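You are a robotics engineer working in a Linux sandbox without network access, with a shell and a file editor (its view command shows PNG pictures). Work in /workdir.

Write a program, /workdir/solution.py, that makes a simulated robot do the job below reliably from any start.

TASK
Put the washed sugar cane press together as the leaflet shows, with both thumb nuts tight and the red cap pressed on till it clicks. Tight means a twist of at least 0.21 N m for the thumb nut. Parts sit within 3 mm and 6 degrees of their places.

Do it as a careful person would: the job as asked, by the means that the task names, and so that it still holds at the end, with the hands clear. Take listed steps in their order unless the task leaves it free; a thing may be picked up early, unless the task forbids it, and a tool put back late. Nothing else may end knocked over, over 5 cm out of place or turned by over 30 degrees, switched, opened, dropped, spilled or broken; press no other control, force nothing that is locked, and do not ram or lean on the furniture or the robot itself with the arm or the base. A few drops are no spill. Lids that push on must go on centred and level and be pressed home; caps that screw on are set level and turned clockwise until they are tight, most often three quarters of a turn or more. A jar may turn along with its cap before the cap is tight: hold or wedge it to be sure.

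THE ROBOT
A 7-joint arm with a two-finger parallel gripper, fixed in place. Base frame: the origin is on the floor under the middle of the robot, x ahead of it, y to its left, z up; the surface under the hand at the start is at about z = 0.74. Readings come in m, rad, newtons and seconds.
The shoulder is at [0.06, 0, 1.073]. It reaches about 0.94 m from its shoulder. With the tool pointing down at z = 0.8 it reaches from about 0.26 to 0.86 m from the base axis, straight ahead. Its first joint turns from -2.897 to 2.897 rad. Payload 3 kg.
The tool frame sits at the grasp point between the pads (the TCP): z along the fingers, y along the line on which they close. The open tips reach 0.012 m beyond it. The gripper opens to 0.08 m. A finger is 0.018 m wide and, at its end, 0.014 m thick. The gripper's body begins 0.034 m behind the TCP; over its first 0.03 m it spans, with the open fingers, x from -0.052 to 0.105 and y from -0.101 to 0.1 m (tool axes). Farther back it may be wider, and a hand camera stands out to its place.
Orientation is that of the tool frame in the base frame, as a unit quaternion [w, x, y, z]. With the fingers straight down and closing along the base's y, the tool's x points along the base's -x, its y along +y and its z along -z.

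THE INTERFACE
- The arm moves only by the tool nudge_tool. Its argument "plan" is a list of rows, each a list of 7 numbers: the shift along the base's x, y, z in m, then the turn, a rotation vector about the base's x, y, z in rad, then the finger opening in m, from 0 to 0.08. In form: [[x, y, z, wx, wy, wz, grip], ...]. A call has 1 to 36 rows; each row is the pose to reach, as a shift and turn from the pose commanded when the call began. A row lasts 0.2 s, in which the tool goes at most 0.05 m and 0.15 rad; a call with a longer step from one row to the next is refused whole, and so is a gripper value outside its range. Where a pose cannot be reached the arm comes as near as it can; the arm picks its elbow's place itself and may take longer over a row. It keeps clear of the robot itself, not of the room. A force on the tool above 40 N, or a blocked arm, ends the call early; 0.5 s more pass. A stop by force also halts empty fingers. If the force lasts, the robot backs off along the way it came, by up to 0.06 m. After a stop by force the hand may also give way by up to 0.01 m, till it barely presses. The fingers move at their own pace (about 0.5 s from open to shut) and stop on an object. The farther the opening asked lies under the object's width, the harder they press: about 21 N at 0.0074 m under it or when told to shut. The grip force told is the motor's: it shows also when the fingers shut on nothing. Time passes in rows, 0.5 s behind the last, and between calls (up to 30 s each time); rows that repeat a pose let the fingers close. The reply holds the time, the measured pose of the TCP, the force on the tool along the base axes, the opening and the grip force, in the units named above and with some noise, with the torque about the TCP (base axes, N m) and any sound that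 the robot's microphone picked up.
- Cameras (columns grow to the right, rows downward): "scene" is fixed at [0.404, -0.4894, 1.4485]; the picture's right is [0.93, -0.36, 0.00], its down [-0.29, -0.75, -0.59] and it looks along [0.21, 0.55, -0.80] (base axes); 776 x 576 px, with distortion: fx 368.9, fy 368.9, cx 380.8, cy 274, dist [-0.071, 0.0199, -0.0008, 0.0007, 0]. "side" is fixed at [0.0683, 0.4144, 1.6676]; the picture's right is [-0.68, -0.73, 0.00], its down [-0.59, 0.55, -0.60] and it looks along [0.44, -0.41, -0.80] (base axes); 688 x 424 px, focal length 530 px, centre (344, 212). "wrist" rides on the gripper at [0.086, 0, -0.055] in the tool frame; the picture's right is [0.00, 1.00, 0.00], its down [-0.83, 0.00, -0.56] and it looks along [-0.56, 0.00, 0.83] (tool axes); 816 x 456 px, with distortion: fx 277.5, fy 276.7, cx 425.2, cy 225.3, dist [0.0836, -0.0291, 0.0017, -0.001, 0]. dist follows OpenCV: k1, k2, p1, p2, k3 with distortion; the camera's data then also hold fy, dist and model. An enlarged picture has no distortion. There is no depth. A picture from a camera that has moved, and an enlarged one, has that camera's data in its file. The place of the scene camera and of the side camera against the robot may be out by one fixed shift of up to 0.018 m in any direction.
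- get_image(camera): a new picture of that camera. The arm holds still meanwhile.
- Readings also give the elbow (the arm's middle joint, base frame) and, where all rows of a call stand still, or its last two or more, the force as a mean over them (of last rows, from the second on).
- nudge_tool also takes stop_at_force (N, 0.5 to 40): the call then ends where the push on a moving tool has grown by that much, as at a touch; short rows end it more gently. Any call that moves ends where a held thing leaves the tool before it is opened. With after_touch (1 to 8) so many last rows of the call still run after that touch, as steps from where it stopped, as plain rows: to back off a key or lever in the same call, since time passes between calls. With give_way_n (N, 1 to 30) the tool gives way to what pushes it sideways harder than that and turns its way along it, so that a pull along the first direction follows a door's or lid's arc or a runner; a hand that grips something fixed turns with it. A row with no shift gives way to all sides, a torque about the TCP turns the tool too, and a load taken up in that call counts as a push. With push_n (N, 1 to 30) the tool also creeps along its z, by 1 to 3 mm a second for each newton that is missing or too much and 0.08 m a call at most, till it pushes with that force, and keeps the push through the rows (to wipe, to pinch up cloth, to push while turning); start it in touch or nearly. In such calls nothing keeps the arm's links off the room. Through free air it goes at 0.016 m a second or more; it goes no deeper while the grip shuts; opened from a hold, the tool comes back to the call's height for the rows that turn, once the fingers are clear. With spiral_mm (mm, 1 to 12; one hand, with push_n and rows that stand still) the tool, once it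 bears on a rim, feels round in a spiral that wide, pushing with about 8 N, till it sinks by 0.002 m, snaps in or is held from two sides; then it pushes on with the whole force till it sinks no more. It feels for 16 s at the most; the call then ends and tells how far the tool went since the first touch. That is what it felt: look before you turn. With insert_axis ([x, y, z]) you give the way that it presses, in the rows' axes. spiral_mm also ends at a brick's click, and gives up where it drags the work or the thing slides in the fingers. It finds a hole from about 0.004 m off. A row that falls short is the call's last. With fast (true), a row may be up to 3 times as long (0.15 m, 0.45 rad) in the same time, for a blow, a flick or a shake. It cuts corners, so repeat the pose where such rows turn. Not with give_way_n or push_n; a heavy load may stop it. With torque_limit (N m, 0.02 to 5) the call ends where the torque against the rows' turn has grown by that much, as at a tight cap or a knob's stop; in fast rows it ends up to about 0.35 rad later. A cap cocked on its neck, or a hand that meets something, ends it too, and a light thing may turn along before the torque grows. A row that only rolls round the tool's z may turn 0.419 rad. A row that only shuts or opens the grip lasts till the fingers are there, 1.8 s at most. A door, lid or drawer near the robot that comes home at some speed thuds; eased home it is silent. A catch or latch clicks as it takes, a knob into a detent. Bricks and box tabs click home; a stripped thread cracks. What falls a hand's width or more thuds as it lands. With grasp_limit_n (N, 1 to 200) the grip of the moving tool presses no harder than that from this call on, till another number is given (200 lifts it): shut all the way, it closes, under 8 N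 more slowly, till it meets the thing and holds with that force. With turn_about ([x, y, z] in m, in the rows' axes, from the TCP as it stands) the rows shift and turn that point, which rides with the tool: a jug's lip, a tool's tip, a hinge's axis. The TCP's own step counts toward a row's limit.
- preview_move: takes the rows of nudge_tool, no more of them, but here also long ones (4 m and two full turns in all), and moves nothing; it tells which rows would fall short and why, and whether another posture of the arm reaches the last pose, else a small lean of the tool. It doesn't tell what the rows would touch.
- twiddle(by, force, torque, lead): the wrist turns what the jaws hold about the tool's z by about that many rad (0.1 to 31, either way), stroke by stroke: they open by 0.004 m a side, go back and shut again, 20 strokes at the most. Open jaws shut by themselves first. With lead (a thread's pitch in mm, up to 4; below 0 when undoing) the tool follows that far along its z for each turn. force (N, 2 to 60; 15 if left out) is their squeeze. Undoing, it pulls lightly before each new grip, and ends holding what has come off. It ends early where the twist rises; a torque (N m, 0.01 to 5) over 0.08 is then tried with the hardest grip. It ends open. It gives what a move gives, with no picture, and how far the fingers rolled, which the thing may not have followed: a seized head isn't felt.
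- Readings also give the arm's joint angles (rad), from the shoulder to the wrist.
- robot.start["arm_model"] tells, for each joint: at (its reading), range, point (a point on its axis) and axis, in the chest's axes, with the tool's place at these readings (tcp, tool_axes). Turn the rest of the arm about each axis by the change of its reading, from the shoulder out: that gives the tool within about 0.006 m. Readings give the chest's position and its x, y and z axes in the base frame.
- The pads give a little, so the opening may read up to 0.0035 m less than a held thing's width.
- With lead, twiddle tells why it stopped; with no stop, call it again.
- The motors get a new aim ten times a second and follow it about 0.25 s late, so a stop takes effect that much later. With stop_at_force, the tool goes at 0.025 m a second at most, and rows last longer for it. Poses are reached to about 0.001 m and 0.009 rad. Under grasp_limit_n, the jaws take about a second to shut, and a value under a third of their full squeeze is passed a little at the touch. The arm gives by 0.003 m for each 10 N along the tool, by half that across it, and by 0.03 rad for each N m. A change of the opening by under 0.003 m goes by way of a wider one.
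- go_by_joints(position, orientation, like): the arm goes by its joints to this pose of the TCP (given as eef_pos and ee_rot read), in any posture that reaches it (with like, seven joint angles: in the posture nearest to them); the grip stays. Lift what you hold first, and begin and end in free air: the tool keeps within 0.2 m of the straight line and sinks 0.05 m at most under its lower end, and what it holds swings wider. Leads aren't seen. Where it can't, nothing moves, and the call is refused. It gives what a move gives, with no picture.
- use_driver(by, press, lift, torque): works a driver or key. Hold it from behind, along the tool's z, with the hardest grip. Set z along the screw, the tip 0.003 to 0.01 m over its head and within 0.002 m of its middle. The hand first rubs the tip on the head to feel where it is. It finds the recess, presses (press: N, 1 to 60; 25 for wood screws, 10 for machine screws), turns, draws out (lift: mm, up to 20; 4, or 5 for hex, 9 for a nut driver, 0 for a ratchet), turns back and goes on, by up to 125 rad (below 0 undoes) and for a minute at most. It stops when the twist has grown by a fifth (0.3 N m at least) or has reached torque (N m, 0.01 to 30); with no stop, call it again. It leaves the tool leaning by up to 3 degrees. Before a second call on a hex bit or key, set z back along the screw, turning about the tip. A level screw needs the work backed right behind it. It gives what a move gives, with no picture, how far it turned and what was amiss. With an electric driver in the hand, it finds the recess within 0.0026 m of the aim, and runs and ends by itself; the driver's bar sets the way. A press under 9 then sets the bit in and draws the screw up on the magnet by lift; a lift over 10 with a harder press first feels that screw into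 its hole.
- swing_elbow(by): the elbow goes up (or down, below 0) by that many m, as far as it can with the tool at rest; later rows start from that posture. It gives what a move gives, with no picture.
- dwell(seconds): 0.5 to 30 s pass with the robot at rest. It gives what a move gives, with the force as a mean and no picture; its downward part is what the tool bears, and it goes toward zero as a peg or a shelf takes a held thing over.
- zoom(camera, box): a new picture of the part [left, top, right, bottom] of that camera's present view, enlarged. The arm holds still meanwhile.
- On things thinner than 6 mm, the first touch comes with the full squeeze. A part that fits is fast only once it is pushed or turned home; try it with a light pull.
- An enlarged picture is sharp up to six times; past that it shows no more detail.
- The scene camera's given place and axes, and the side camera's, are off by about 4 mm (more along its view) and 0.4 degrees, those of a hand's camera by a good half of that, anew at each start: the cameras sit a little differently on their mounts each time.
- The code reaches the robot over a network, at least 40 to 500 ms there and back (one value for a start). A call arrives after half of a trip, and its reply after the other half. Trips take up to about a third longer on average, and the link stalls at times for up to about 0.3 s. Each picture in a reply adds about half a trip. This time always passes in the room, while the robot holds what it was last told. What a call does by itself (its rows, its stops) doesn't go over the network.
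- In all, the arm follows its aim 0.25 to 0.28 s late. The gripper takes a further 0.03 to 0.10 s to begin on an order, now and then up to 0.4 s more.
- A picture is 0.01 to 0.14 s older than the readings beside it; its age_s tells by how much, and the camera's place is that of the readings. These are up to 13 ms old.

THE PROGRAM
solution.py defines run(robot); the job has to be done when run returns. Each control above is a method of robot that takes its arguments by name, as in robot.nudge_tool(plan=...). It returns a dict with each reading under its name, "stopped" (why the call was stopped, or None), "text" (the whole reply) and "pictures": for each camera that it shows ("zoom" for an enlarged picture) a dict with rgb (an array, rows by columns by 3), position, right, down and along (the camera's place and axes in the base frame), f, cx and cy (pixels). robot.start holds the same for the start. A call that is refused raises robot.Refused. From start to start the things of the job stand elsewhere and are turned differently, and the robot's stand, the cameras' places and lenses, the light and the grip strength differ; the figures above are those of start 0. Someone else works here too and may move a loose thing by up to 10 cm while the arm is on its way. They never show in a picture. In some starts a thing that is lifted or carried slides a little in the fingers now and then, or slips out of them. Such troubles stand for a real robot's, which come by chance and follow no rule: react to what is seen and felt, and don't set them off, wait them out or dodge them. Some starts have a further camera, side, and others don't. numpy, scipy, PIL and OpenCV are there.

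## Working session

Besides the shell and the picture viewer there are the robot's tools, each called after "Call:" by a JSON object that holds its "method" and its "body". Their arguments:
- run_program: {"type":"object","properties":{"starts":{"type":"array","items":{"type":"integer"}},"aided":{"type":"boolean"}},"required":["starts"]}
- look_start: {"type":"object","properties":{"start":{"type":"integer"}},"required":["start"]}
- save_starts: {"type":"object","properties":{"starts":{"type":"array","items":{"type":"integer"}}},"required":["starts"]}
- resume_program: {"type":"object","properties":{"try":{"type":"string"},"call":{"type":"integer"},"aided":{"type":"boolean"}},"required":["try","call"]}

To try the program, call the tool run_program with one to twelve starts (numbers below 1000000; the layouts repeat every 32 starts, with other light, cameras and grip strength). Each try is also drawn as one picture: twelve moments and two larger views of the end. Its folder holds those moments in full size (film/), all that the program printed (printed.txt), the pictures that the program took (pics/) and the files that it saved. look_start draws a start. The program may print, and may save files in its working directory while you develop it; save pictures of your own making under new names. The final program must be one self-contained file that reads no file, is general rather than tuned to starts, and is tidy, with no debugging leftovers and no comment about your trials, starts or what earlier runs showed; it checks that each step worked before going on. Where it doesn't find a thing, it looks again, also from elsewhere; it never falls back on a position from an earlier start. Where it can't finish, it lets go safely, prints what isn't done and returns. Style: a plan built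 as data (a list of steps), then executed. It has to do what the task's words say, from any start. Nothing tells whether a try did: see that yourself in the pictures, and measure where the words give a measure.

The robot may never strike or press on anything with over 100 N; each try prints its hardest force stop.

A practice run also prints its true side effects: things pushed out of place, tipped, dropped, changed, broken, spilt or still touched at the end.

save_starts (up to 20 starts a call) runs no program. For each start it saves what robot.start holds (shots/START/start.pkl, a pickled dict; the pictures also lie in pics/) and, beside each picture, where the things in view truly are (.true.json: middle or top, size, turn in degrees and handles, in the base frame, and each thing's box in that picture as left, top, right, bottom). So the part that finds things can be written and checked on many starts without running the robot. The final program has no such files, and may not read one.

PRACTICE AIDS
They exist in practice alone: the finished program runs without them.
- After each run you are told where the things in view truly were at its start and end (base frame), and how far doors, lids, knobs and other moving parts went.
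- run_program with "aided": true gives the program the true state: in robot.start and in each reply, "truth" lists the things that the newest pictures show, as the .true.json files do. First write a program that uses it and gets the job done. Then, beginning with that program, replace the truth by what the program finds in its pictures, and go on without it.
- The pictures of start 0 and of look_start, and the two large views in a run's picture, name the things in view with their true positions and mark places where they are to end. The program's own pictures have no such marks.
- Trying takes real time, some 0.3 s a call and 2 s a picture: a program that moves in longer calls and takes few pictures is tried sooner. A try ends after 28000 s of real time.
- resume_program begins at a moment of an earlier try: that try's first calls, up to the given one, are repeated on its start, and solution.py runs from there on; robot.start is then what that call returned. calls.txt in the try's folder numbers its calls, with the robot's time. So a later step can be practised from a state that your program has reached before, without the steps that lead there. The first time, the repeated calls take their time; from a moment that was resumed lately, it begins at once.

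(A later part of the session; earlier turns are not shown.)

Call:
{"method": "run_program", "body": {"starts": [160,161,162,163,166,167,169,170,171,173,174,175], "aided": true}}

```text
start 160: the program ran to its end; ended at 2543 s after 637 calls; force stops 0; side effects: none; picture: runs/027_start160/film.png
truly, at the start (base frame, m): juice strainer middle [0.532, -0.345, 0.751], turned -131.0 degrees; bronze bushing middle [0.7, 0.006, 0.751], turned -61.0 degrees; bronze bushing middle [0.558, -0.431, 0.751], turned -84.0 degrees; bronze bushing middle [0.39, -0.034, 0.751], turned 98.0 degrees; short roller middle [0.385, 0.284, 0.793], turned -67.0 degrees; short roller middle [0.832, 0.341, 0.762], turned 70.0 degrees; long roller middle [0.731, 0.094, 0.802], turned -6.0 degrees; top plate middle [0.545, 0.226, 0.746], turned -85.0 degrees; gear middle [0.446, -0.219, 0.747], turned -126.0 degrees; gear middle [0.715, -0.128, 0.747], turned -83.0 degrees; gear middle [0.561, -0.206, 0.747], turned 155.0 degrees; crank middle [0.475, 0.212, 0.771], turned -87.0 degrees; thumb nut middle [0.395, 0.103, 0.746], turned 48.0 degrees; thumb nut middle [0.49, -0.075, 0.746], turned -147.0 degrees; crank cap middle [0.437, -0.351, 0.748], turned 73.0 degrees
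truly, at the end (base frame, m): juice strainer middle [0.54, -0.021, 0.792], turned -151.0 degrees; bronze bushing middle [0.593, -0.02, 0.793], turned -57.0 degrees; bronze bushing middle [0.627, -0.056, 0.793], turned 24.0 degrees; bronze bushing middle [0.626, 0.016, 0.793], turned 126.0 degrees; short roller middle [0.626, 0.016, 0.839], turned -96.0 degrees; short roller middle [0.627, -0.056, 0.839], turned 39.0 degrees; long roller middle [0.594, -0.02, 0.849], turned -89.0 degrees; top plate middle [0.61, -0.02, 0.867], turned 90.0 degrees; gear middle [0.626, -0.056, 0.88], turned 99.0 degrees; gear middle [0.594, -0.02, 0.88], turned -149.0 degrees; gear middle [0.627, 0.016, 0.88], turned 141.0 degrees; crank middle [0.553, -0.045, 0.916], turned -149.0 degrees; thumb nut middle [0.61, 0.068, 0.879], turned -11.0 degrees; thumb nut middle [0.61, -0.108, 0.879], turned -165.0 degrees; crank cap middle [0.595, -0.02, 0.91], turned 103.0 degrees; leaflet middle [0.889, -0.099, 0.873], turned -85.0 degrees
short roller: the short roller slipped out of the fingers
short roller: the short roller slipped out of the fingers
plate: the plate slipped out of the fingers
nut: the nut did not come tight
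gear: the gear slipped out of the fingers
The press is put together.

start 161: the program ran to its end; ended at 2215 s after 664 calls; force stops 1, the hardest at 40 N; side effects: none; picture: runs/027_start161/film.png
truly, at the start (base frame, m): juice strainer middle [0.666, -0.039, 0.751], turned -176.0 degrees; bronze bushing middle [0.803, 0.311, 0.751], turned 78.0 degrees; bronze bushing middle [0.503, 0.21, 0.751], turned -119.0 degrees; bronze bushing middle [0.355, 0.316, 0.751], turned 30.0 degrees; short roller middle [0.051, 0.625, 0.793], turned 124.0 degrees; short roller middle [0.293, 0.293, 0.793], turned 138.0 degrees; long roller middle [0.477, 0.556, 0.802], turned -146.0 degrees; top plate middle [0.103, 0.461, 0.746], turned 138.0 degrees; gear middle [0.558, 0.433, 0.747], turned 111.0 degrees; gear middle [0.654, 0.238, 0.747], turned 178.0 degrees; gear middle [0.569, 0.136, 0.747], turned 29.0 degrees; crank middle [0.225, 0.53, 0.771], turned 122.0 degrees; thumb nut middle [0.717, 0.097, 0.746], turned -60.0 degrees; thumb nut middle [0.424, 0.14, 0.746], turned -5.0 degrees; crank cap middle [0.479, 0.094, 0.748], turned -33.0 degrees
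truly, at the end (base frame, m): juice strainer middle [0.431, 0.333, 0.792], turned -170.0 degrees; bronze bushing middle [0.518, 0.368, 0.793], turned -57.0 degrees; bronze bushing middle [0.467, 0.419, 0.793], turned -101.0 degrees; bronze bushing middle [0.47, 0.371, 0.793], turned 65.0 degrees; short roller middle [0.518, 0.369, 0.839], turned 83.0 degrees; short roller middle [0.467, 0.42, 0.839], turned 158.0 degrees; long roller middle [0.469, 0.371, 0.848], turned -106.0 degrees; top plate middle [0.481, 0.382, 0.867], turned -45.0 degrees; gear middle [0.518, 0.369, 0.88], turned 24.0 degrees; gear middle [0.47, 0.371, 0.88], turned -165.0 degrees; gear middle [0.467, 0.42, 0.88], turned 35.0 degrees; crank middle [0.456, 0.325, 0.916], turned -107.0 degrees; thumb nut middle [0.543, 0.32, 0.879], turned 27.0 degrees; thumb nut middle [0.418, 0.444, 0.879], turned 83.0 degrees; crank cap middle [0.469, 0.371, 0.91], turned -53.0 degrees; leaflet middle [0.694, 0.571, 0.873], turned -43.0 degrees
bushing: the bushing slipped out of the fingers
bushing: the fingers did not close on the bushing
short roller: the short roller slipped out of the fingers
short roller: the gear slipped out of the fingers
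plate: the plate slipped out of the fingers
nut: the nut slipped out of the fingers
gear: the gear slipped out of the fingers
The press is put together.

start 162: the program crashed; ended at 1641 s after 508 calls; force stops 0; side effects: none; picture: runs/027_start162/film.png
truly, at the start (base frame, m): juice strainer middle [0.596, 0.09, 0.751], turned -123.0 degrees; bronze bushing middle [0.304, -0.045, 0.751], turned 116.0 degrees; bronze bushing middle [0.638, -0.012, 0.751], turned 152.0 degrees; bronze bushing middle [0.59, 0.157, 0.751], turned 83.0 degrees; short roller middle [0.661, 0.501, 0.793], turned -50.0 degrees; short roller middle [0.638, 0.375, 0.793], turned -103.0 degrees; long roller middle [0.371, 0.499, 0.802], turned -84.0 degrees; top plate middle [0.443, 0.469, 0.746], turned -90.0 degrees; gear middle [0.58, -0.116, 0.747], turned 143.0 degrees; gear middle [0.454, -0.17, 0.747], turned -30.0 degrees; gear middle [0.355, 0.121, 0.747], turned 40.0 degrees; crank middle [0.336, 0.33, 0.771], turned 170.0 degrees; thumb nut middle [0.524, 0.083, 0.746], turned -36.0 degrees; thumb nut middle [0.429, 0.03, 0.746], turned -122.0 degrees; crank cap middle [0.73, -0.116, 0.748], turned 53.0 degrees
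truly, at the end (base frame, m): juice strainer middle [0.44, 0.23, 0.792], turned 117.0 degrees; bronze bushing middle [0.925, 0.502, 0.752], turned -146.0 degrees; bronze bushing middle [0.527, 0.266, 0.793], turned -167.0 degrees; bronze bushing middle [0.494, 0.229, 0.793], turned -48.0 degrees; short roller middle [0.661, 0.501, 0.793], turned -50.0 degrees; short roller middle [0.638, 0.375, 0.793], turned -103.0 degrees; long roller middle [0.371, 0.499, 0.802], turned -84.0 degrees; top plate middle [0.443, 0.469, 0.746], turned -90.0 degrees; gear middle [0.58, -0.116, 0.747], turned 143.0 degrees; gear middle [0.454, -0.17, 0.747], turned -30.0 degrees; gear middle [0.355, 0.121, 0.747], turned 40.0 degrees; crank middle [0.336, 0.33, 0.771], turned 170.0 degrees; thumb nut middle [0.544, 0.035, 0.746], turned -41.0 degrees; thumb nut middle [0.429, 0.03, 0.746], turned -122.0 degrees; crank cap middle [0.73, -0.116, 0.748], turned 53.0 degrees; leaflet middle [0.793, 0.141, 0.873], turned -86.0 degrees
bushing: the bushing slipped out of the fingers
bushing: the fingers did not close on the bushing
bushing: no bushing was found
bushing: no bushing was found
bushing: no bushing was found
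bushing: no bushing was found
bushing: no bushing was found
bushing: no bushing was found
bushing: no bushing was found
bushing: no bushing was found
bushing: no bushing was found
too many troubles

start 163: the program crashed; ended at 1724 s after 547 calls; force stops 0; side effects: none; picture: runs/027_start163/film.png
truly, at the start (base frame, m): juice strainer middle [0.726, 0.096, 0.751], turned -155.0 degrees; bronze bushing middle [0.677, -0.013, 0.751], turned -166.0 degrees; bronze bushing middle [0.784, 0.335, 0.751], turned 22.0 degrees; bronze bushing middle [0.701, 0.314, 0.751], turned 44.0 degrees; short roller middle [0.381, 0.302, 0.793], turned -103.0 degrees; short roller middle [0.482, 0.688, 0.793], turned -166.0 degrees; long roller middle [0.232, 0.391, 0.802], turned -164.0 degrees; top plate middle [0.316, 0.502, 0.746], turned -42.0 degrees; gear middle [0.82, 0.202, 0.747], turned -105.0 degrees; gear middle [0.647, 0.16, 0.747], turned 34.0 degrees; gear middle [0.516, 0.525, 0.747], turned -170.0 degrees; crank middle [0.242, 0.472, 0.771], turned -45.0 degrees; thumb nut middle [0.549, 0.116, 0.746], turned 48.0 degrees; thumb nut middle [0.447, 0.243, 0.746], turned 93.0 degrees; crank cap middle [0.618, 0.066, 0.748], turned -107.0 degrees
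truly, at the end (base frame, m): juice strainer middle [0.503, 0.332, 0.792], turned -167.0 degrees; bronze bushing middle [0.537, 0.419, 0.793], turned 95.0 degrees; bronze bushing middle [0.588, 0.368, 0.793], turned 109.0 degrees; bronze bushing middle [0.54, 0.371, 0.793], turned 58.0 degrees; short roller middle [0.537, 0.42, 0.839], turned -73.0 degrees; short roller middle [0.588, 0.367, 0.839], turned 175.0 degrees; long roller middle [0.539, 0.371, 0.848], turned -138.0 degrees; top plate middle [0.281, 0.426, 0.754], turned -140.0 degrees; gear middle [0.82, 0.202, 0.747], turned -105.0 degrees; gear middle [0.647, 0.16, 0.747], turned 34.0 degrees; gear middle [0.274, 0.361, 0.747], turned 55.0 degrees; crank middle [0.214, 0.485, 0.771], turned -58.0 degrees; thumb nut middle [0.549, 0.116, 0.746], turned 48.0 degrees; thumb nut middle [0.447, 0.243, 0.746], turned 93.0 degrees; crank cap middle [0.618, 0.066, 0.748], turned -107.0 degrees; roller holder middle [0.362, 0.616, 0.75], turned -44.0 degrees
bushing: the fingers did not close on the bushing
bushing: the bushing slipped out of the fingers
plate: the plate slipped out of the fingers
plate: the hand finds no way to grip the plate
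plate: the hand finds no way to grip the plate
plate: the hand finds no way to grip the plate
plate: the hand finds no way to grip the plate
plate: the hand finds no way to grip the plate
plate: the hand finds no way to grip the plate
plate: the hand finds no way to grip the plate
plate: the hand finds no way to grip the plate
too many troubles

start 166: the program ran to its end; ended at 1537 s after 528 calls; force stops 0; side effects: none; picture: runs/027_start166/film.png
truly, at the start (base frame, m): juice strainer middle [0.526, -0.1, 0.751], turned -82.0 degrees; bronze bushing middle [0.626, -0.043, 0.751], turned -174.0 degrees; bronze bushing middle [0.623, -0.142, 0.751], turned -99.0 degrees; bronze bushing middle [0.718, -0.234, 0.751], turned -66.0 degrees; short roller middle [0.48, 0.076, 0.793], turned 65.0 degrees; short roller middle [0.728, 0.311, 0.793], turned -133.0 degrees; long roller middle [0.724, 0.527, 0.802], turned 27.0 degrees; top plate middle [0.515, 0.453, 0.746], turned -117.0 degrees; gear middle [0.516, -0.307, 0.747], turned 103.0 degrees; gear middle [0.823, -0.255, 0.747], turned 174.0 degrees; gear middle [0.695, -0.097, 0.747], turned -158.0 degrees; crank middle [0.398, 0.337, 0.771], turned 96.0 degrees; thumb nut middle [0.421, 0.229, 0.746], turned -38.0 degrees; thumb nut middle [0.454, -0.011, 0.746], turned -110.0 degrees; crank cap middle [0.542, -0.186, 0.748], turned 133.0 degrees
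truly, at the end (base frame, m): juice strainer middle [0.54, 0.13, 0.792], turned -111.0 degrees; bronze bushing middle [0.594, 0.13, 0.793], turned 55.0 degrees; bronze bushing middle [0.627, 0.166, 0.793], turned -3.0 degrees; bronze bushing middle [0.627, 0.095, 0.793], turned 18.0 degrees; short roller middle [0.626, 0.166, 0.839], turned 108.0 degrees; short roller middle [0.626, 0.095, 0.839], turned -143.0 degrees; long roller middle [0.594, 0.13, 0.849], turned -29.0 degrees; top plate middle [0.61, 0.131, 0.867], turned -90.0 degrees; gear middle [0.626, 0.166, 0.88], turned 171.0 degrees; gear middle [0.626, 0.095, 0.88], turned -142.0 degrees; gear middle [0.594, 0.13, 0.88], turned -149.0 degrees; crank middle [0.552, 0.105, 0.916], turned -149.0 degrees; thumb nut middle [0.61, 0.042, 0.879], turned -45.0 degrees; thumb nut middle [0.61, 0.218, 0.879], turned -63.0 degrees; crank cap middle [0.594, 0.13, 0.91], turned 163.0 degrees; leaflet middle [0.899, 0.235, 0.873], turned -91.0 degrees
bushing: the bushing slipped out of the fingers
long roller: the long roller slipped out of the fingers
gear: the gear slipped out of the fingers
gear: the gear slipped out of the fingers
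The press is put together.

start 167: the program ran to its end; ended at 1818 s after 585 calls; force stops 0; side effects: none; picture: runs/027_start167/film.png
truly, at the start (base frame, m): juice strainer middle [0.681, 0.191, 0.751], turned -177.0 degrees; bronze bushing middle [0.458, 0.5, 0.751], turned -42.0 degrees; bronze bushing middle [0.646, 0.453, 0.751], turned 176.0 degrees; bronze bushing middle [0.444, 0.402, 0.751], turned 7.0 degrees; short roller middle [0.262, 0.781, 0.793], turned 48.0 degrees; short roller middle [0.314, 0.726, 0.793], turned 82.0 degrees; long roller middle [0.345, 0.644, 0.802], turned -18.0 degrees; top plate middle [0.097, 0.676, 0.746], turned 134.0 degrees; gear middle [0.562, 0.117, 0.747], turned -143.0 degrees; gear middle [0.536, 0.235, 0.747], turned -108.0 degrees; gear middle [0.39, 0.17, 0.747], turned -64.0 degrees; crank middle [-0.009, 0.626, 0.771], turned -144.0 degrees; thumb nut middle [0.343, 0.27, 0.746], turned 80.0 degrees; thumb nut middle [0.202, 0.438, 0.746], turned 90.0 degrees; crank cap middle [0.245, 0.402, 0.748], turned -112.0 degrees
truly, at the end (base frame, m): juice strainer middle [0.289, 0.473, 0.792], turned 162.0 degrees; bronze bushing middle [0.328, 0.512, 0.793], turned -139.0 degrees; bronze bushing middle [0.376, 0.51, 0.793], turned -125.0 degrees; bronze bushing middle [0.326, 0.561, 0.793], turned 1.0 degrees; short roller middle [0.376, 0.51, 0.839], turned 84.0 degrees; short roller middle [0.326, 0.561, 0.839], turned 93.0 degrees; long roller middle [0.328, 0.513, 0.849], turned -105.0 degrees; top plate middle [0.339, 0.524, 0.867], turned -45.0 degrees; gear middle [0.376, 0.511, 0.88], turned -36.0 degrees; gear middle [0.329, 0.513, 0.88], turned -45.0 degrees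; gear middle [0.326, 0.561, 0.88], turned -24.0 degrees; crank middle [0.316, 0.467, 0.916], turned -105.0 degrees; thumb nut middle [0.401, 0.461, 0.879], turned -55.0 degrees; thumb nut middle [0.277, 0.586, 0.879], turned 127.0 degrees; crank cap middle [0.329, 0.513, 0.91], turned 159.0 degrees; leaflet middle [0.53, 0.74, 0.873], turned -42.0 degrees
short roller: the short roller slipped out of the fingers
nut: the nut slipped out of the fingers
gear: the gear slipped out of the fingers
The press is put together.

start 169: the program ran to its end; ended at 1842 s after 572 calls; force stops 0; side effects: none; picture: runs/027_start169/film.png
truly, at the start (base frame, m): juice strainer middle [0.538, -0.172, 0.751], turned -68.0 degrees; bronze bushing middle [0.853, -0.114, 0.751], turned 116.0 degrees; bronze bushing middle [0.523, -0.005, 0.751], turned 56.0 degrees; bronze bushing middle [0.766, -0.18, 0.751], turned -2.0 degrees; short roller middle [0.495, 0.09, 0.793], turned -170.0 degrees; short roller middle [0.823, 0.45, 0.793], turned 3.0 degrees; long roller middle [0.84, 0.236, 0.802], turned 33.0 degrees; top plate middle [0.612, 0.328, 0.746], turned -92.0 degrees; gear middle [0.481, -0.293, 0.747], turned -129.0 degrees; gear middle [0.676, -0.19, 0.747], turned -111.0 degrees; gear middle [0.799, 0.071, 0.747], turned -172.0 degrees; crank middle [0.503, 0.28, 0.771], turned 128.0 degrees; thumb nut middle [0.746, -0.239, 0.746], turned -7.0 degrees; thumb nut middle [0.876, -0.296, 0.746], turned -1.0 degrees; crank cap middle [0.658, -0.379, 0.748], turned -48.0 degrees
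truly, at the end (base frame, m): juice strainer middle [0.64, -0.02, 0.792], turned -91.0 degrees; bronze bushing middle [0.727, -0.056, 0.793], turned 102.0 degrees; bronze bushing middle [0.726, 0.016, 0.793], turned 162.0 degrees; bronze bushing middle [0.694, -0.02, 0.793], turned -68.0 degrees; short roller middle [0.726, 0.016, 0.839], turned -132.0 degrees; short roller middle [0.727, -0.056, 0.839], turned -24.0 degrees; long roller middle [0.694, -0.02, 0.849], turned -32.0 degrees; top plate middle [0.71, -0.02, 0.867], turned -90.0 degrees; gear middle [0.726, -0.056, 0.88], turned -21.0 degrees; gear middle [0.726, 0.016, 0.88], turned -129.0 degrees; gear middle [0.694, -0.02, 0.88], turned -92.0 degrees; crank middle [0.652, -0.043, 0.916], turned -152.0 degrees; thumb nut middle [0.71, 0.068, 0.879], turned -73.0 degrees; thumb nut middle [0.71, -0.108, 0.879], turned -63.0 degrees; crank cap middle [0.694, -0.02, 0.91], turned 59.0 degrees; leaflet middle [1.002, -0.012, 0.873], turned -91.0 degrees
bushing: the bushing slipped out of the fingers
short roller: the short roller slipped out of the fingers
long roller: the long roller slipped out of the fingers
long roller: the long roller slipped out of the fingers
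The press is put together.

start 170: the program ran to its end; ended at 1997 s after 537 calls; force stops 0; side effects: none; picture: runs/027_start170/film.png
truly, at the start (base frame, m): juice strainer middle [0.452, 0.132, 0.751], turned 38.0 degrees; bronze bushing middle [0.723, 0.23, 0.751], turned 27.0 degrees; bronze bushing middle [0.631, -0.115, 0.751], turned -22.0 degrees; bronze bushing middle [0.541, -0.015, 0.751], turned 128.0 degrees; short roller middle [0.287, 0.308, 0.793], turned 3.0 degrees; short roller middle [0.424, 0.452, 0.762], turned 53.0 degrees; long roller middle [0.369, 0.249, 0.802], turned 2.0 degrees; top plate middle [0.188, 0.48, 0.746], turned -60.0 degrees; gear middle [0.662, 0.179, 0.747], turned 161.0 degrees; gear middle [0.808, -0.058, 0.747], turned 123.0 degrees; gear middle [0.708, 0.024, 0.747], turned -25.0 degrees; crank middle [0.159, 0.337, 0.771], turned -22.0 degrees; thumb nut middle [0.624, -0.028, 0.746], turned -144.0 degrees; thumb nut middle [0.608, 0.135, 0.746], turned 146.0 degrees; crank cap middle [0.643, 0.059, 0.748], turned -106.0 degrees
truly, at the end (base frame, m): juice strainer middle [0.432, 0.262, 0.792], turned 18.0 degrees; bronze bushing middle [0.47, 0.3, 0.793], turned 49.0 degrees; bronze bushing middle [0.518, 0.298, 0.793], turned 97.0 degrees; bronze bushing middle [0.467, 0.349, 0.793], turned 89.0 degrees; short roller middle [0.467, 0.349, 0.839], turned 35.0 degrees; short roller middle [0.518, 0.297, 0.839], turned 116.0 degrees; long roller middle [0.47, 0.301, 0.849], turned -104.0 degrees; top plate middle [0.481, 0.311, 0.867], turned -45.0 degrees; gear middle [0.47, 0.301, 0.88], turned 15.0 degrees; gear middle [0.518, 0.298, 0.88], turned 54.0 degrees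; gear middle [0.467, 0.349, 0.88], turned 96.0 degrees; crank middle [0.458, 0.254, 0.916], turned -104.0 degrees; thumb nut middle [0.543, 0.249, 0.879], turned 144.0 degrees; thumb nut middle [0.418, 0.374, 0.879], turned -134.0 degrees; crank cap middle [0.47, 0.301, 0.91], turned -126.0 degrees; leaflet middle [0.636, 0.548, 0.873], turned -52.0 degrees
bushing: the fingers did not close on the bushing
long roller: the long roller slipped out of the fingers
long roller: the long roller is not where it was seen
long roller: the long roller slipped out of the fingers
The press is put together.

start 171: the program crashed; ended at 1926 s after 602 calls; force stops 0; side effects: none; picture: runs/027_start171/film.png
truly, at the start (base frame, m): juice strainer middle [0.714, 0.233, 0.751], turned -39.0 degrees; bronze bushing middle [0.327, 0.159, 0.751], turned -72.0 degrees; bronze bushing middle [0.624, 0.27, 0.751], turned 164.0 degrees; bronze bushing middle [0.558, 0.26, 0.751], turned -44.0 degrees; short roller middle [0.213, 0.362, 0.793], turned 55.0 degrees; short roller middle [0.316, 0.522, 0.764], turned -166.0 degrees; long roller middle [0.225, 0.732, 0.802], turned -138.0 degrees; top plate middle [0.494, 0.464, 0.746], turned 145.0 degrees; gear middle [0.554, 0.175, 0.747], turned 41.0 degrees; gear middle [0.734, 0.061, 0.747], turned -36.0 degrees; gear middle [0.507, 0.032, 0.747], turned 157.0 degrees; crank middle [0.113, 0.521, 0.771], turned 106.0 degrees; thumb nut middle [0.244, 0.233, 0.746], turned -109.0 degrees; thumb nut middle [0.451, 0.125, 0.746], turned 107.0 degrees; crank cap middle [0.636, 0.102, 0.748], turned -88.0 degrees; roller holder middle [0.209, 0.63, 0.75], turned -47.0 degrees
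truly, at the end (base frame, m): juice strainer middle [0.361, 0.333, 0.792], turned -61.0 degrees; bronze bushing middle [0.447, 0.368, 0.793], turned 37.0 degrees; bronze bushing middle [0.396, 0.419, 0.793], turned -166.0 degrees; bronze bushing middle [0.399, 0.37, 0.793], turned -92.0 degrees; short roller middle [0.396, 0.419, 0.839], turned 65.0 degrees; short roller middle [0.446, 0.368, 0.839], turned 92.0 degrees; long roller middle [0.399, 0.37, 0.848], turned -135.0 degrees; top plate middle [0.409, 0.382, 0.867], turned -45.0 degrees; gear middle [0.554, 0.175, 0.747], turned 41.0 degrees; gear middle [0.734, 0.061, 0.747], turned -36.0 degrees; gear middle [0.507, 0.032, 0.747], turned 157.0 degrees; crank middle [0.113, 0.521, 0.771], turned 106.0 degrees; thumb nut middle [0.36, 0.334, 0.797], turned -9.0 degrees; thumb nut middle [0.348, 0.444, 0.879], turned 166.0 degrees; crank cap middle [0.636, 0.102, 0.748], turned -88.0 degrees; paper cup carton middle [0.962, 0.297, 0.825], turned -48.0 degrees
short roller: the short roller slipped out of the fingers
nut: the nut slipped out of the fingers
nut: the hand finds no way to grip the nut
nut: the fingers met something on their way down to the nut
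nut: the hand finds no way to grip the nut
nut: the hand finds no way to grip the nut
nut: the hand finds no way to grip the nut
nut: the fingers met something on their way down to the nut
nut: the fingers did not close on the nut
nut: the fingers met something on their way down to the nut
nut: the hand finds no way to grip the nut
too many troubles

start 173: the program ran to its end; ended at 1892 s after 662 calls; force stops 1, the hardest at 40 N; side effects: none; picture: runs/027_start173/film.png
truly, at the start (base frame, m): juice strainer middle [0.356, -0.382, 0.751], turned 43.0 degrees; bronze bushing middle [0.413, -0.129, 0.751], turned 156.0 degrees; bronze bushing middle [0.422, -0.348, 0.751], turned -20.0 degrees; bronze bushing middle [0.369, -0.04, 0.751], turned 153.0 degrees; short roller middle [0.656, 0.073, 0.793], turned -118.0 degrees; short roller middle [0.428, 0.17, 0.793], turned 101.0 degrees; long roller middle [0.638, -0.002, 0.802], turned -30.0 degrees; top plate middle [0.335, 0.122, 0.746], turned -82.0 degrees; gear middle [0.801, -0.291, 0.747], turned -28.0 degrees; gear middle [0.492, -0.231, 0.747], turned 161.0 degrees; gear middle [0.706, -0.236, 0.747], turned -46.0 degrees; crank middle [0.43, 0.377, 0.771], turned -24.0 degrees; thumb nut middle [0.583, -0.204, 0.746], turned -23.0 degrees; thumb nut middle [0.682, -0.125, 0.746], turned 22.0 degrees; crank cap middle [0.443, -0.072, 0.748], turned 159.0 degrees
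truly, at the end (base frame, m): juice strainer middle [0.489, -0.02, 0.792], turned 53.0 degrees; bronze bushing middle [0.577, -0.056, 0.793], turned -52.0 degrees; bronze bushing middle [0.544, -0.02, 0.793], turned 54.0 degrees; bronze bushing middle [0.576, 0.016, 0.793], turned 116.0 degrees; short roller middle [0.577, 0.017, 0.839], turned -71.0 degrees; short roller middle [0.577, -0.056, 0.839], turned 101.0 degrees; long roller middle [0.544, -0.021, 0.848], turned -31.0 degrees; top plate middle [0.561, -0.02, 0.867], turned -90.0 degrees; gear middle [0.577, -0.056, 0.88], turned 99.0 degrees; gear middle [0.544, -0.021, 0.88], turned 149.0 degrees; gear middle [0.576, 0.016, 0.88], turned -10.0 degrees; crank middle [0.502, -0.044, 0.916], turned -150.0 degrees; thumb nut middle [0.56, -0.108, 0.879], turned -127.0 degrees; thumb nut middle [0.56, 0.068, 0.879], turned 7.0 degrees; crank cap middle [0.544, -0.021, 0.91], turned 119.0 degrees; leaflet middle [0.834, 0.062, 0.873], turned -91.0 degrees
bushing: the bushing slipped out of the fingers
bushing: something lies where the bushing was to be left
bushing: something lies where the bushing was to be left
bushing: no bushing was found
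short roller: the short roller slipped out of the fingers
The press is put together.

start 174: the program ran to its end; ended at 1499 s after 440 calls; force stops 1, the hardest at 40 N; side effects: none; picture: runs/027_start174/film.png
truly, at the start (base frame, m): juice strainer middle [0.647, 0.493, 0.751], turned -4.0 degrees; bronze bushing middle [0.482, 0.217, 0.751], turned -32.0 degrees; bronze bushing middle [0.501, 0.312, 0.751], turned 48.0 degrees; bronze bushing middle [0.824, 0.183, 0.751], turned -126.0 degrees; short roller middle [0.57, 0.628, 0.793], turned -96.0 degrees; short roller middle [0.244, 0.454, 0.793], turned 103.0 degrees; long roller middle [0.344, 0.363, 0.802], turned -33.0 degrees; top plate middle [0.24, 0.666, 0.746], turned -45.0 degrees; gear middle [0.662, 0.209, 0.747], turned 98.0 degrees; gear middle [0.571, 0.278, 0.747], turned -16.0 degrees; gear middle [0.852, 0.321, 0.747], turned -73.0 degrees; crank middle [0.189, 0.562, 0.771], turned -63.0 degrees; thumb nut middle [0.631, 0.117, 0.746], turned 114.0 degrees; thumb nut middle [0.699, 0.436, 0.746], turned 109.0 degrees; crank cap middle [0.664, 0.347, 0.748], turned -133.0 degrees
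truly, at the end (base frame, m): juice strainer middle [0.466, 0.439, 0.792], turned 27.0 degrees; bronze bushing middle [0.503, 0.525, 0.793], turned -16.0 degrees; bronze bushing middle [0.505, 0.477, 0.793], turned -4.0 degrees; bronze bushing middle [0.553, 0.474, 0.793], turned -22.0 degrees; short roller middle [0.554, 0.474, 0.839], turned -99.0 degrees; short roller middle [0.503, 0.526, 0.839], turned 99.0 degrees; long roller middle [0.505, 0.477, 0.849], turned 14.0 degrees; top plate middle [0.516, 0.488, 0.867], turned -45.0 degrees; gear middle [0.503, 0.526, 0.88], turned 156.0 degrees; gear middle [0.506, 0.477, 0.88], turned 15.0 degrees; gear middle [0.554, 0.474, 0.88], turned 24.0 degrees; crank middle [0.492, 0.431, 0.916], turned -106.0 degrees; thumb nut middle [0.578, 0.426, 0.879], turned 81.0 degrees; thumb nut middle [0.454, 0.55, 0.879], turned -7.0 degrees; crank cap middle [0.506, 0.478, 0.91], turned -123.0 degrees; leaflet middle [0.677, 0.744, 0.873], turned -45.0 degrees
short roller: the short roller slipped out of the fingers
crank: the crank slipped out of the fingers
The press is put together.

start 175: the program crashed; ended at 1820 s after 458 calls; force stops 0; side effects: none; picture: runs/027_start175/film.png
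truly, at the start (base frame, m): juice strainer middle [0.556, -0.231, 0.751], turned 3.0 degrees; bronze bushing middle [0.728, -0.167, 0.751], turned 100.0 degrees; bronze bushing middle [0.571, -0.331, 0.751], turned -84.0 degrees; bronze bushing middle [0.62, -0.371, 0.751], turned 128.0 degrees; short roller middle [0.442, -0.014, 0.793], turned 24.0 degrees; short roller middle [0.824, 0.212, 0.762], turned 95.0 degrees; long roller middle [0.725, 0.036, 0.802], turned -2.0 degrees; top plate middle [0.566, 0.238, 0.746], turned -81.0 degrees; gear middle [0.51, -0.445, 0.747], turned 80.0 degrees; gear middle [0.742, -0.352, 0.747], turned 49.0 degrees; gear middle [0.43, -0.123, 0.747], turned -157.0 degrees; crank middle [0.451, 0.202, 0.771], turned 132.0 degrees; thumb nut middle [0.367, -0.21, 0.746], turned -179.0 degrees; thumb nut middle [0.558, -0.554, 0.746], turned -121.0 degrees; crank cap middle [0.369, -0.287, 0.748], turned 121.0 degrees; roller holder middle [0.706, 0.198, 0.75], turned -85.0 degrees
truly, at the end (base frame, m): juice strainer middle [0.54, -0.07, 0.792], turned -87.0 degrees; bronze bushing middle [0.594, -0.07, 0.793], turned 149.0 degrees; bronze bushing middle [0.627, -0.033, 0.793], turned -16.0 degrees; bronze bushing middle [0.627, -0.106, 0.793], turned -132.0 degrees; short roller middle [0.627, -0.033, 0.839], turned 51.0 degrees; short roller middle [0.841, 0.453, 0.763], turned 63.0 degrees; long roller middle [0.725, 0.036, 0.802], turned -2.0 degrees; top plate middle [0.566, 0.238, 0.746], turned -81.0 degrees; gear middle [0.51, -0.445, 0.747], turned 80.0 degrees; gear middle [0.742, -0.352, 0.747], turned 49.0 degrees; gear middle [0.43, -0.123, 0.747], turned -157.0 degrees; crank middle [0.451, 0.202,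 0.771], turned 132.0 degrees; thumb nut middle [0.367, -0.21, 0.746], turned -179.0 degrees; thumb nut middle [0.558, -0.554, 0.746], turned -121.0 degrees; crank cap middle [0.369, -0.287, 0.748], turned 121.0 degrees; roller holder middle [0.697, 0.197, 0.75], turned -81.0 degrees
short roller: the short roller slipped out of the fingers
short roller: the hand finds no way to grip the short roller
short roller: the hand finds no way to grip the short roller
short roller: the hand finds no way to grip the short roller
short roller: the hand finds no way to grip the short roller
short roller: the hand finds no way to grip the short roller
short roller: the hand finds no way to grip the short roller
short roller: the hand finds no way to grip the short roller
short roller: the hand finds no way to grip the short roller
short roller: the hand finds no way to grip the short roller
short roller: the hand finds no way to grip the short roller
too many troubles
```

```bash
cd /workdir && ls && wc -l src/*.py
```

```text
S.py
__pycache__
a.py
build.py
d1.py
drops.py
e1.py
fitlib.py
fitpics.py
fits.py
holds.py
lay.py
lg.sh
lib0.py
m1.py
m2.py
m3.py
pic.py
pics
plot.py
q.py
rep.py
runs
scen_drag.py
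scen_drop.py
scen_holder.py
scen_nut.py
scen_slip.py
sheet.py
shots
solution.py
src
src_bak_s10
src_bak_s10b
src_bak_s4
src_bak_s6
src_bak_s7
src_bak_s8
src_bak_s9
st.py
start0
summ.py
t1.py
t10.py
t11.py
t12.py
t13.py
t14.py
t15.py
t16.py
t17.py
t18.py
t19.py
t2.py
t20.py
t21.py
t22.py
t23.py
t24.py
t3.py
t4.py
t5.py
t6.py
t7.py
t8.py
t9.py
tmp
    69 src/dev.py
   378 src/p1_geometry.py
   211 src/p2_vision.py
   240 src/p3_detect.py
   180 src/p4_arm.py
   341 src/p5_plan.py
   642 src/p6_job.py
  2061 total
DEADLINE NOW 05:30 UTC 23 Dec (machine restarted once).
72: after a real slip the nut slid down the stud to 133.6 without catching the thread (normal catch at 140.5-140.9) -> spins for ever. Suspect it fell upside down; check.
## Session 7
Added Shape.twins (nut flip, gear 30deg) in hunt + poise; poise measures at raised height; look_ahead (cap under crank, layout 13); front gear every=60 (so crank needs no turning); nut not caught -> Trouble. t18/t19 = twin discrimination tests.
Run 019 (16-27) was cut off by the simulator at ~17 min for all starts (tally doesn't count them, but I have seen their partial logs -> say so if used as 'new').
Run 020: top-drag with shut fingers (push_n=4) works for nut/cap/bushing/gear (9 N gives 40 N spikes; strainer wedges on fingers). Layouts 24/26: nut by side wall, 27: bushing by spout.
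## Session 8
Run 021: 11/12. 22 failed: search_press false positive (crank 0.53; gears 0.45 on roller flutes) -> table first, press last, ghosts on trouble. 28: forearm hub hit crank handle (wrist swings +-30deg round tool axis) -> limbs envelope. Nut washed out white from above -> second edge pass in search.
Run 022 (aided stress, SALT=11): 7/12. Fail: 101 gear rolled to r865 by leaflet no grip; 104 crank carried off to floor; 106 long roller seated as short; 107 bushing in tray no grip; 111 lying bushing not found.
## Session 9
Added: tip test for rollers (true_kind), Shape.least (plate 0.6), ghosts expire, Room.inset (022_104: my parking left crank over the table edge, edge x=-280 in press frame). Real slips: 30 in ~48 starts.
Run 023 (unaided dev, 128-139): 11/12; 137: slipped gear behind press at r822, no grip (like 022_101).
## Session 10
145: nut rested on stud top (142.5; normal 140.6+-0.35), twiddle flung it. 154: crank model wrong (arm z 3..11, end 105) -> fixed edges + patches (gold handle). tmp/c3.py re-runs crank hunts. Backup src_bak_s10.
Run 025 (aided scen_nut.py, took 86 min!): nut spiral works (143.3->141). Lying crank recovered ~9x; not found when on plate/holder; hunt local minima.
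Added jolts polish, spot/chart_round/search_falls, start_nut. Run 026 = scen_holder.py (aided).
```

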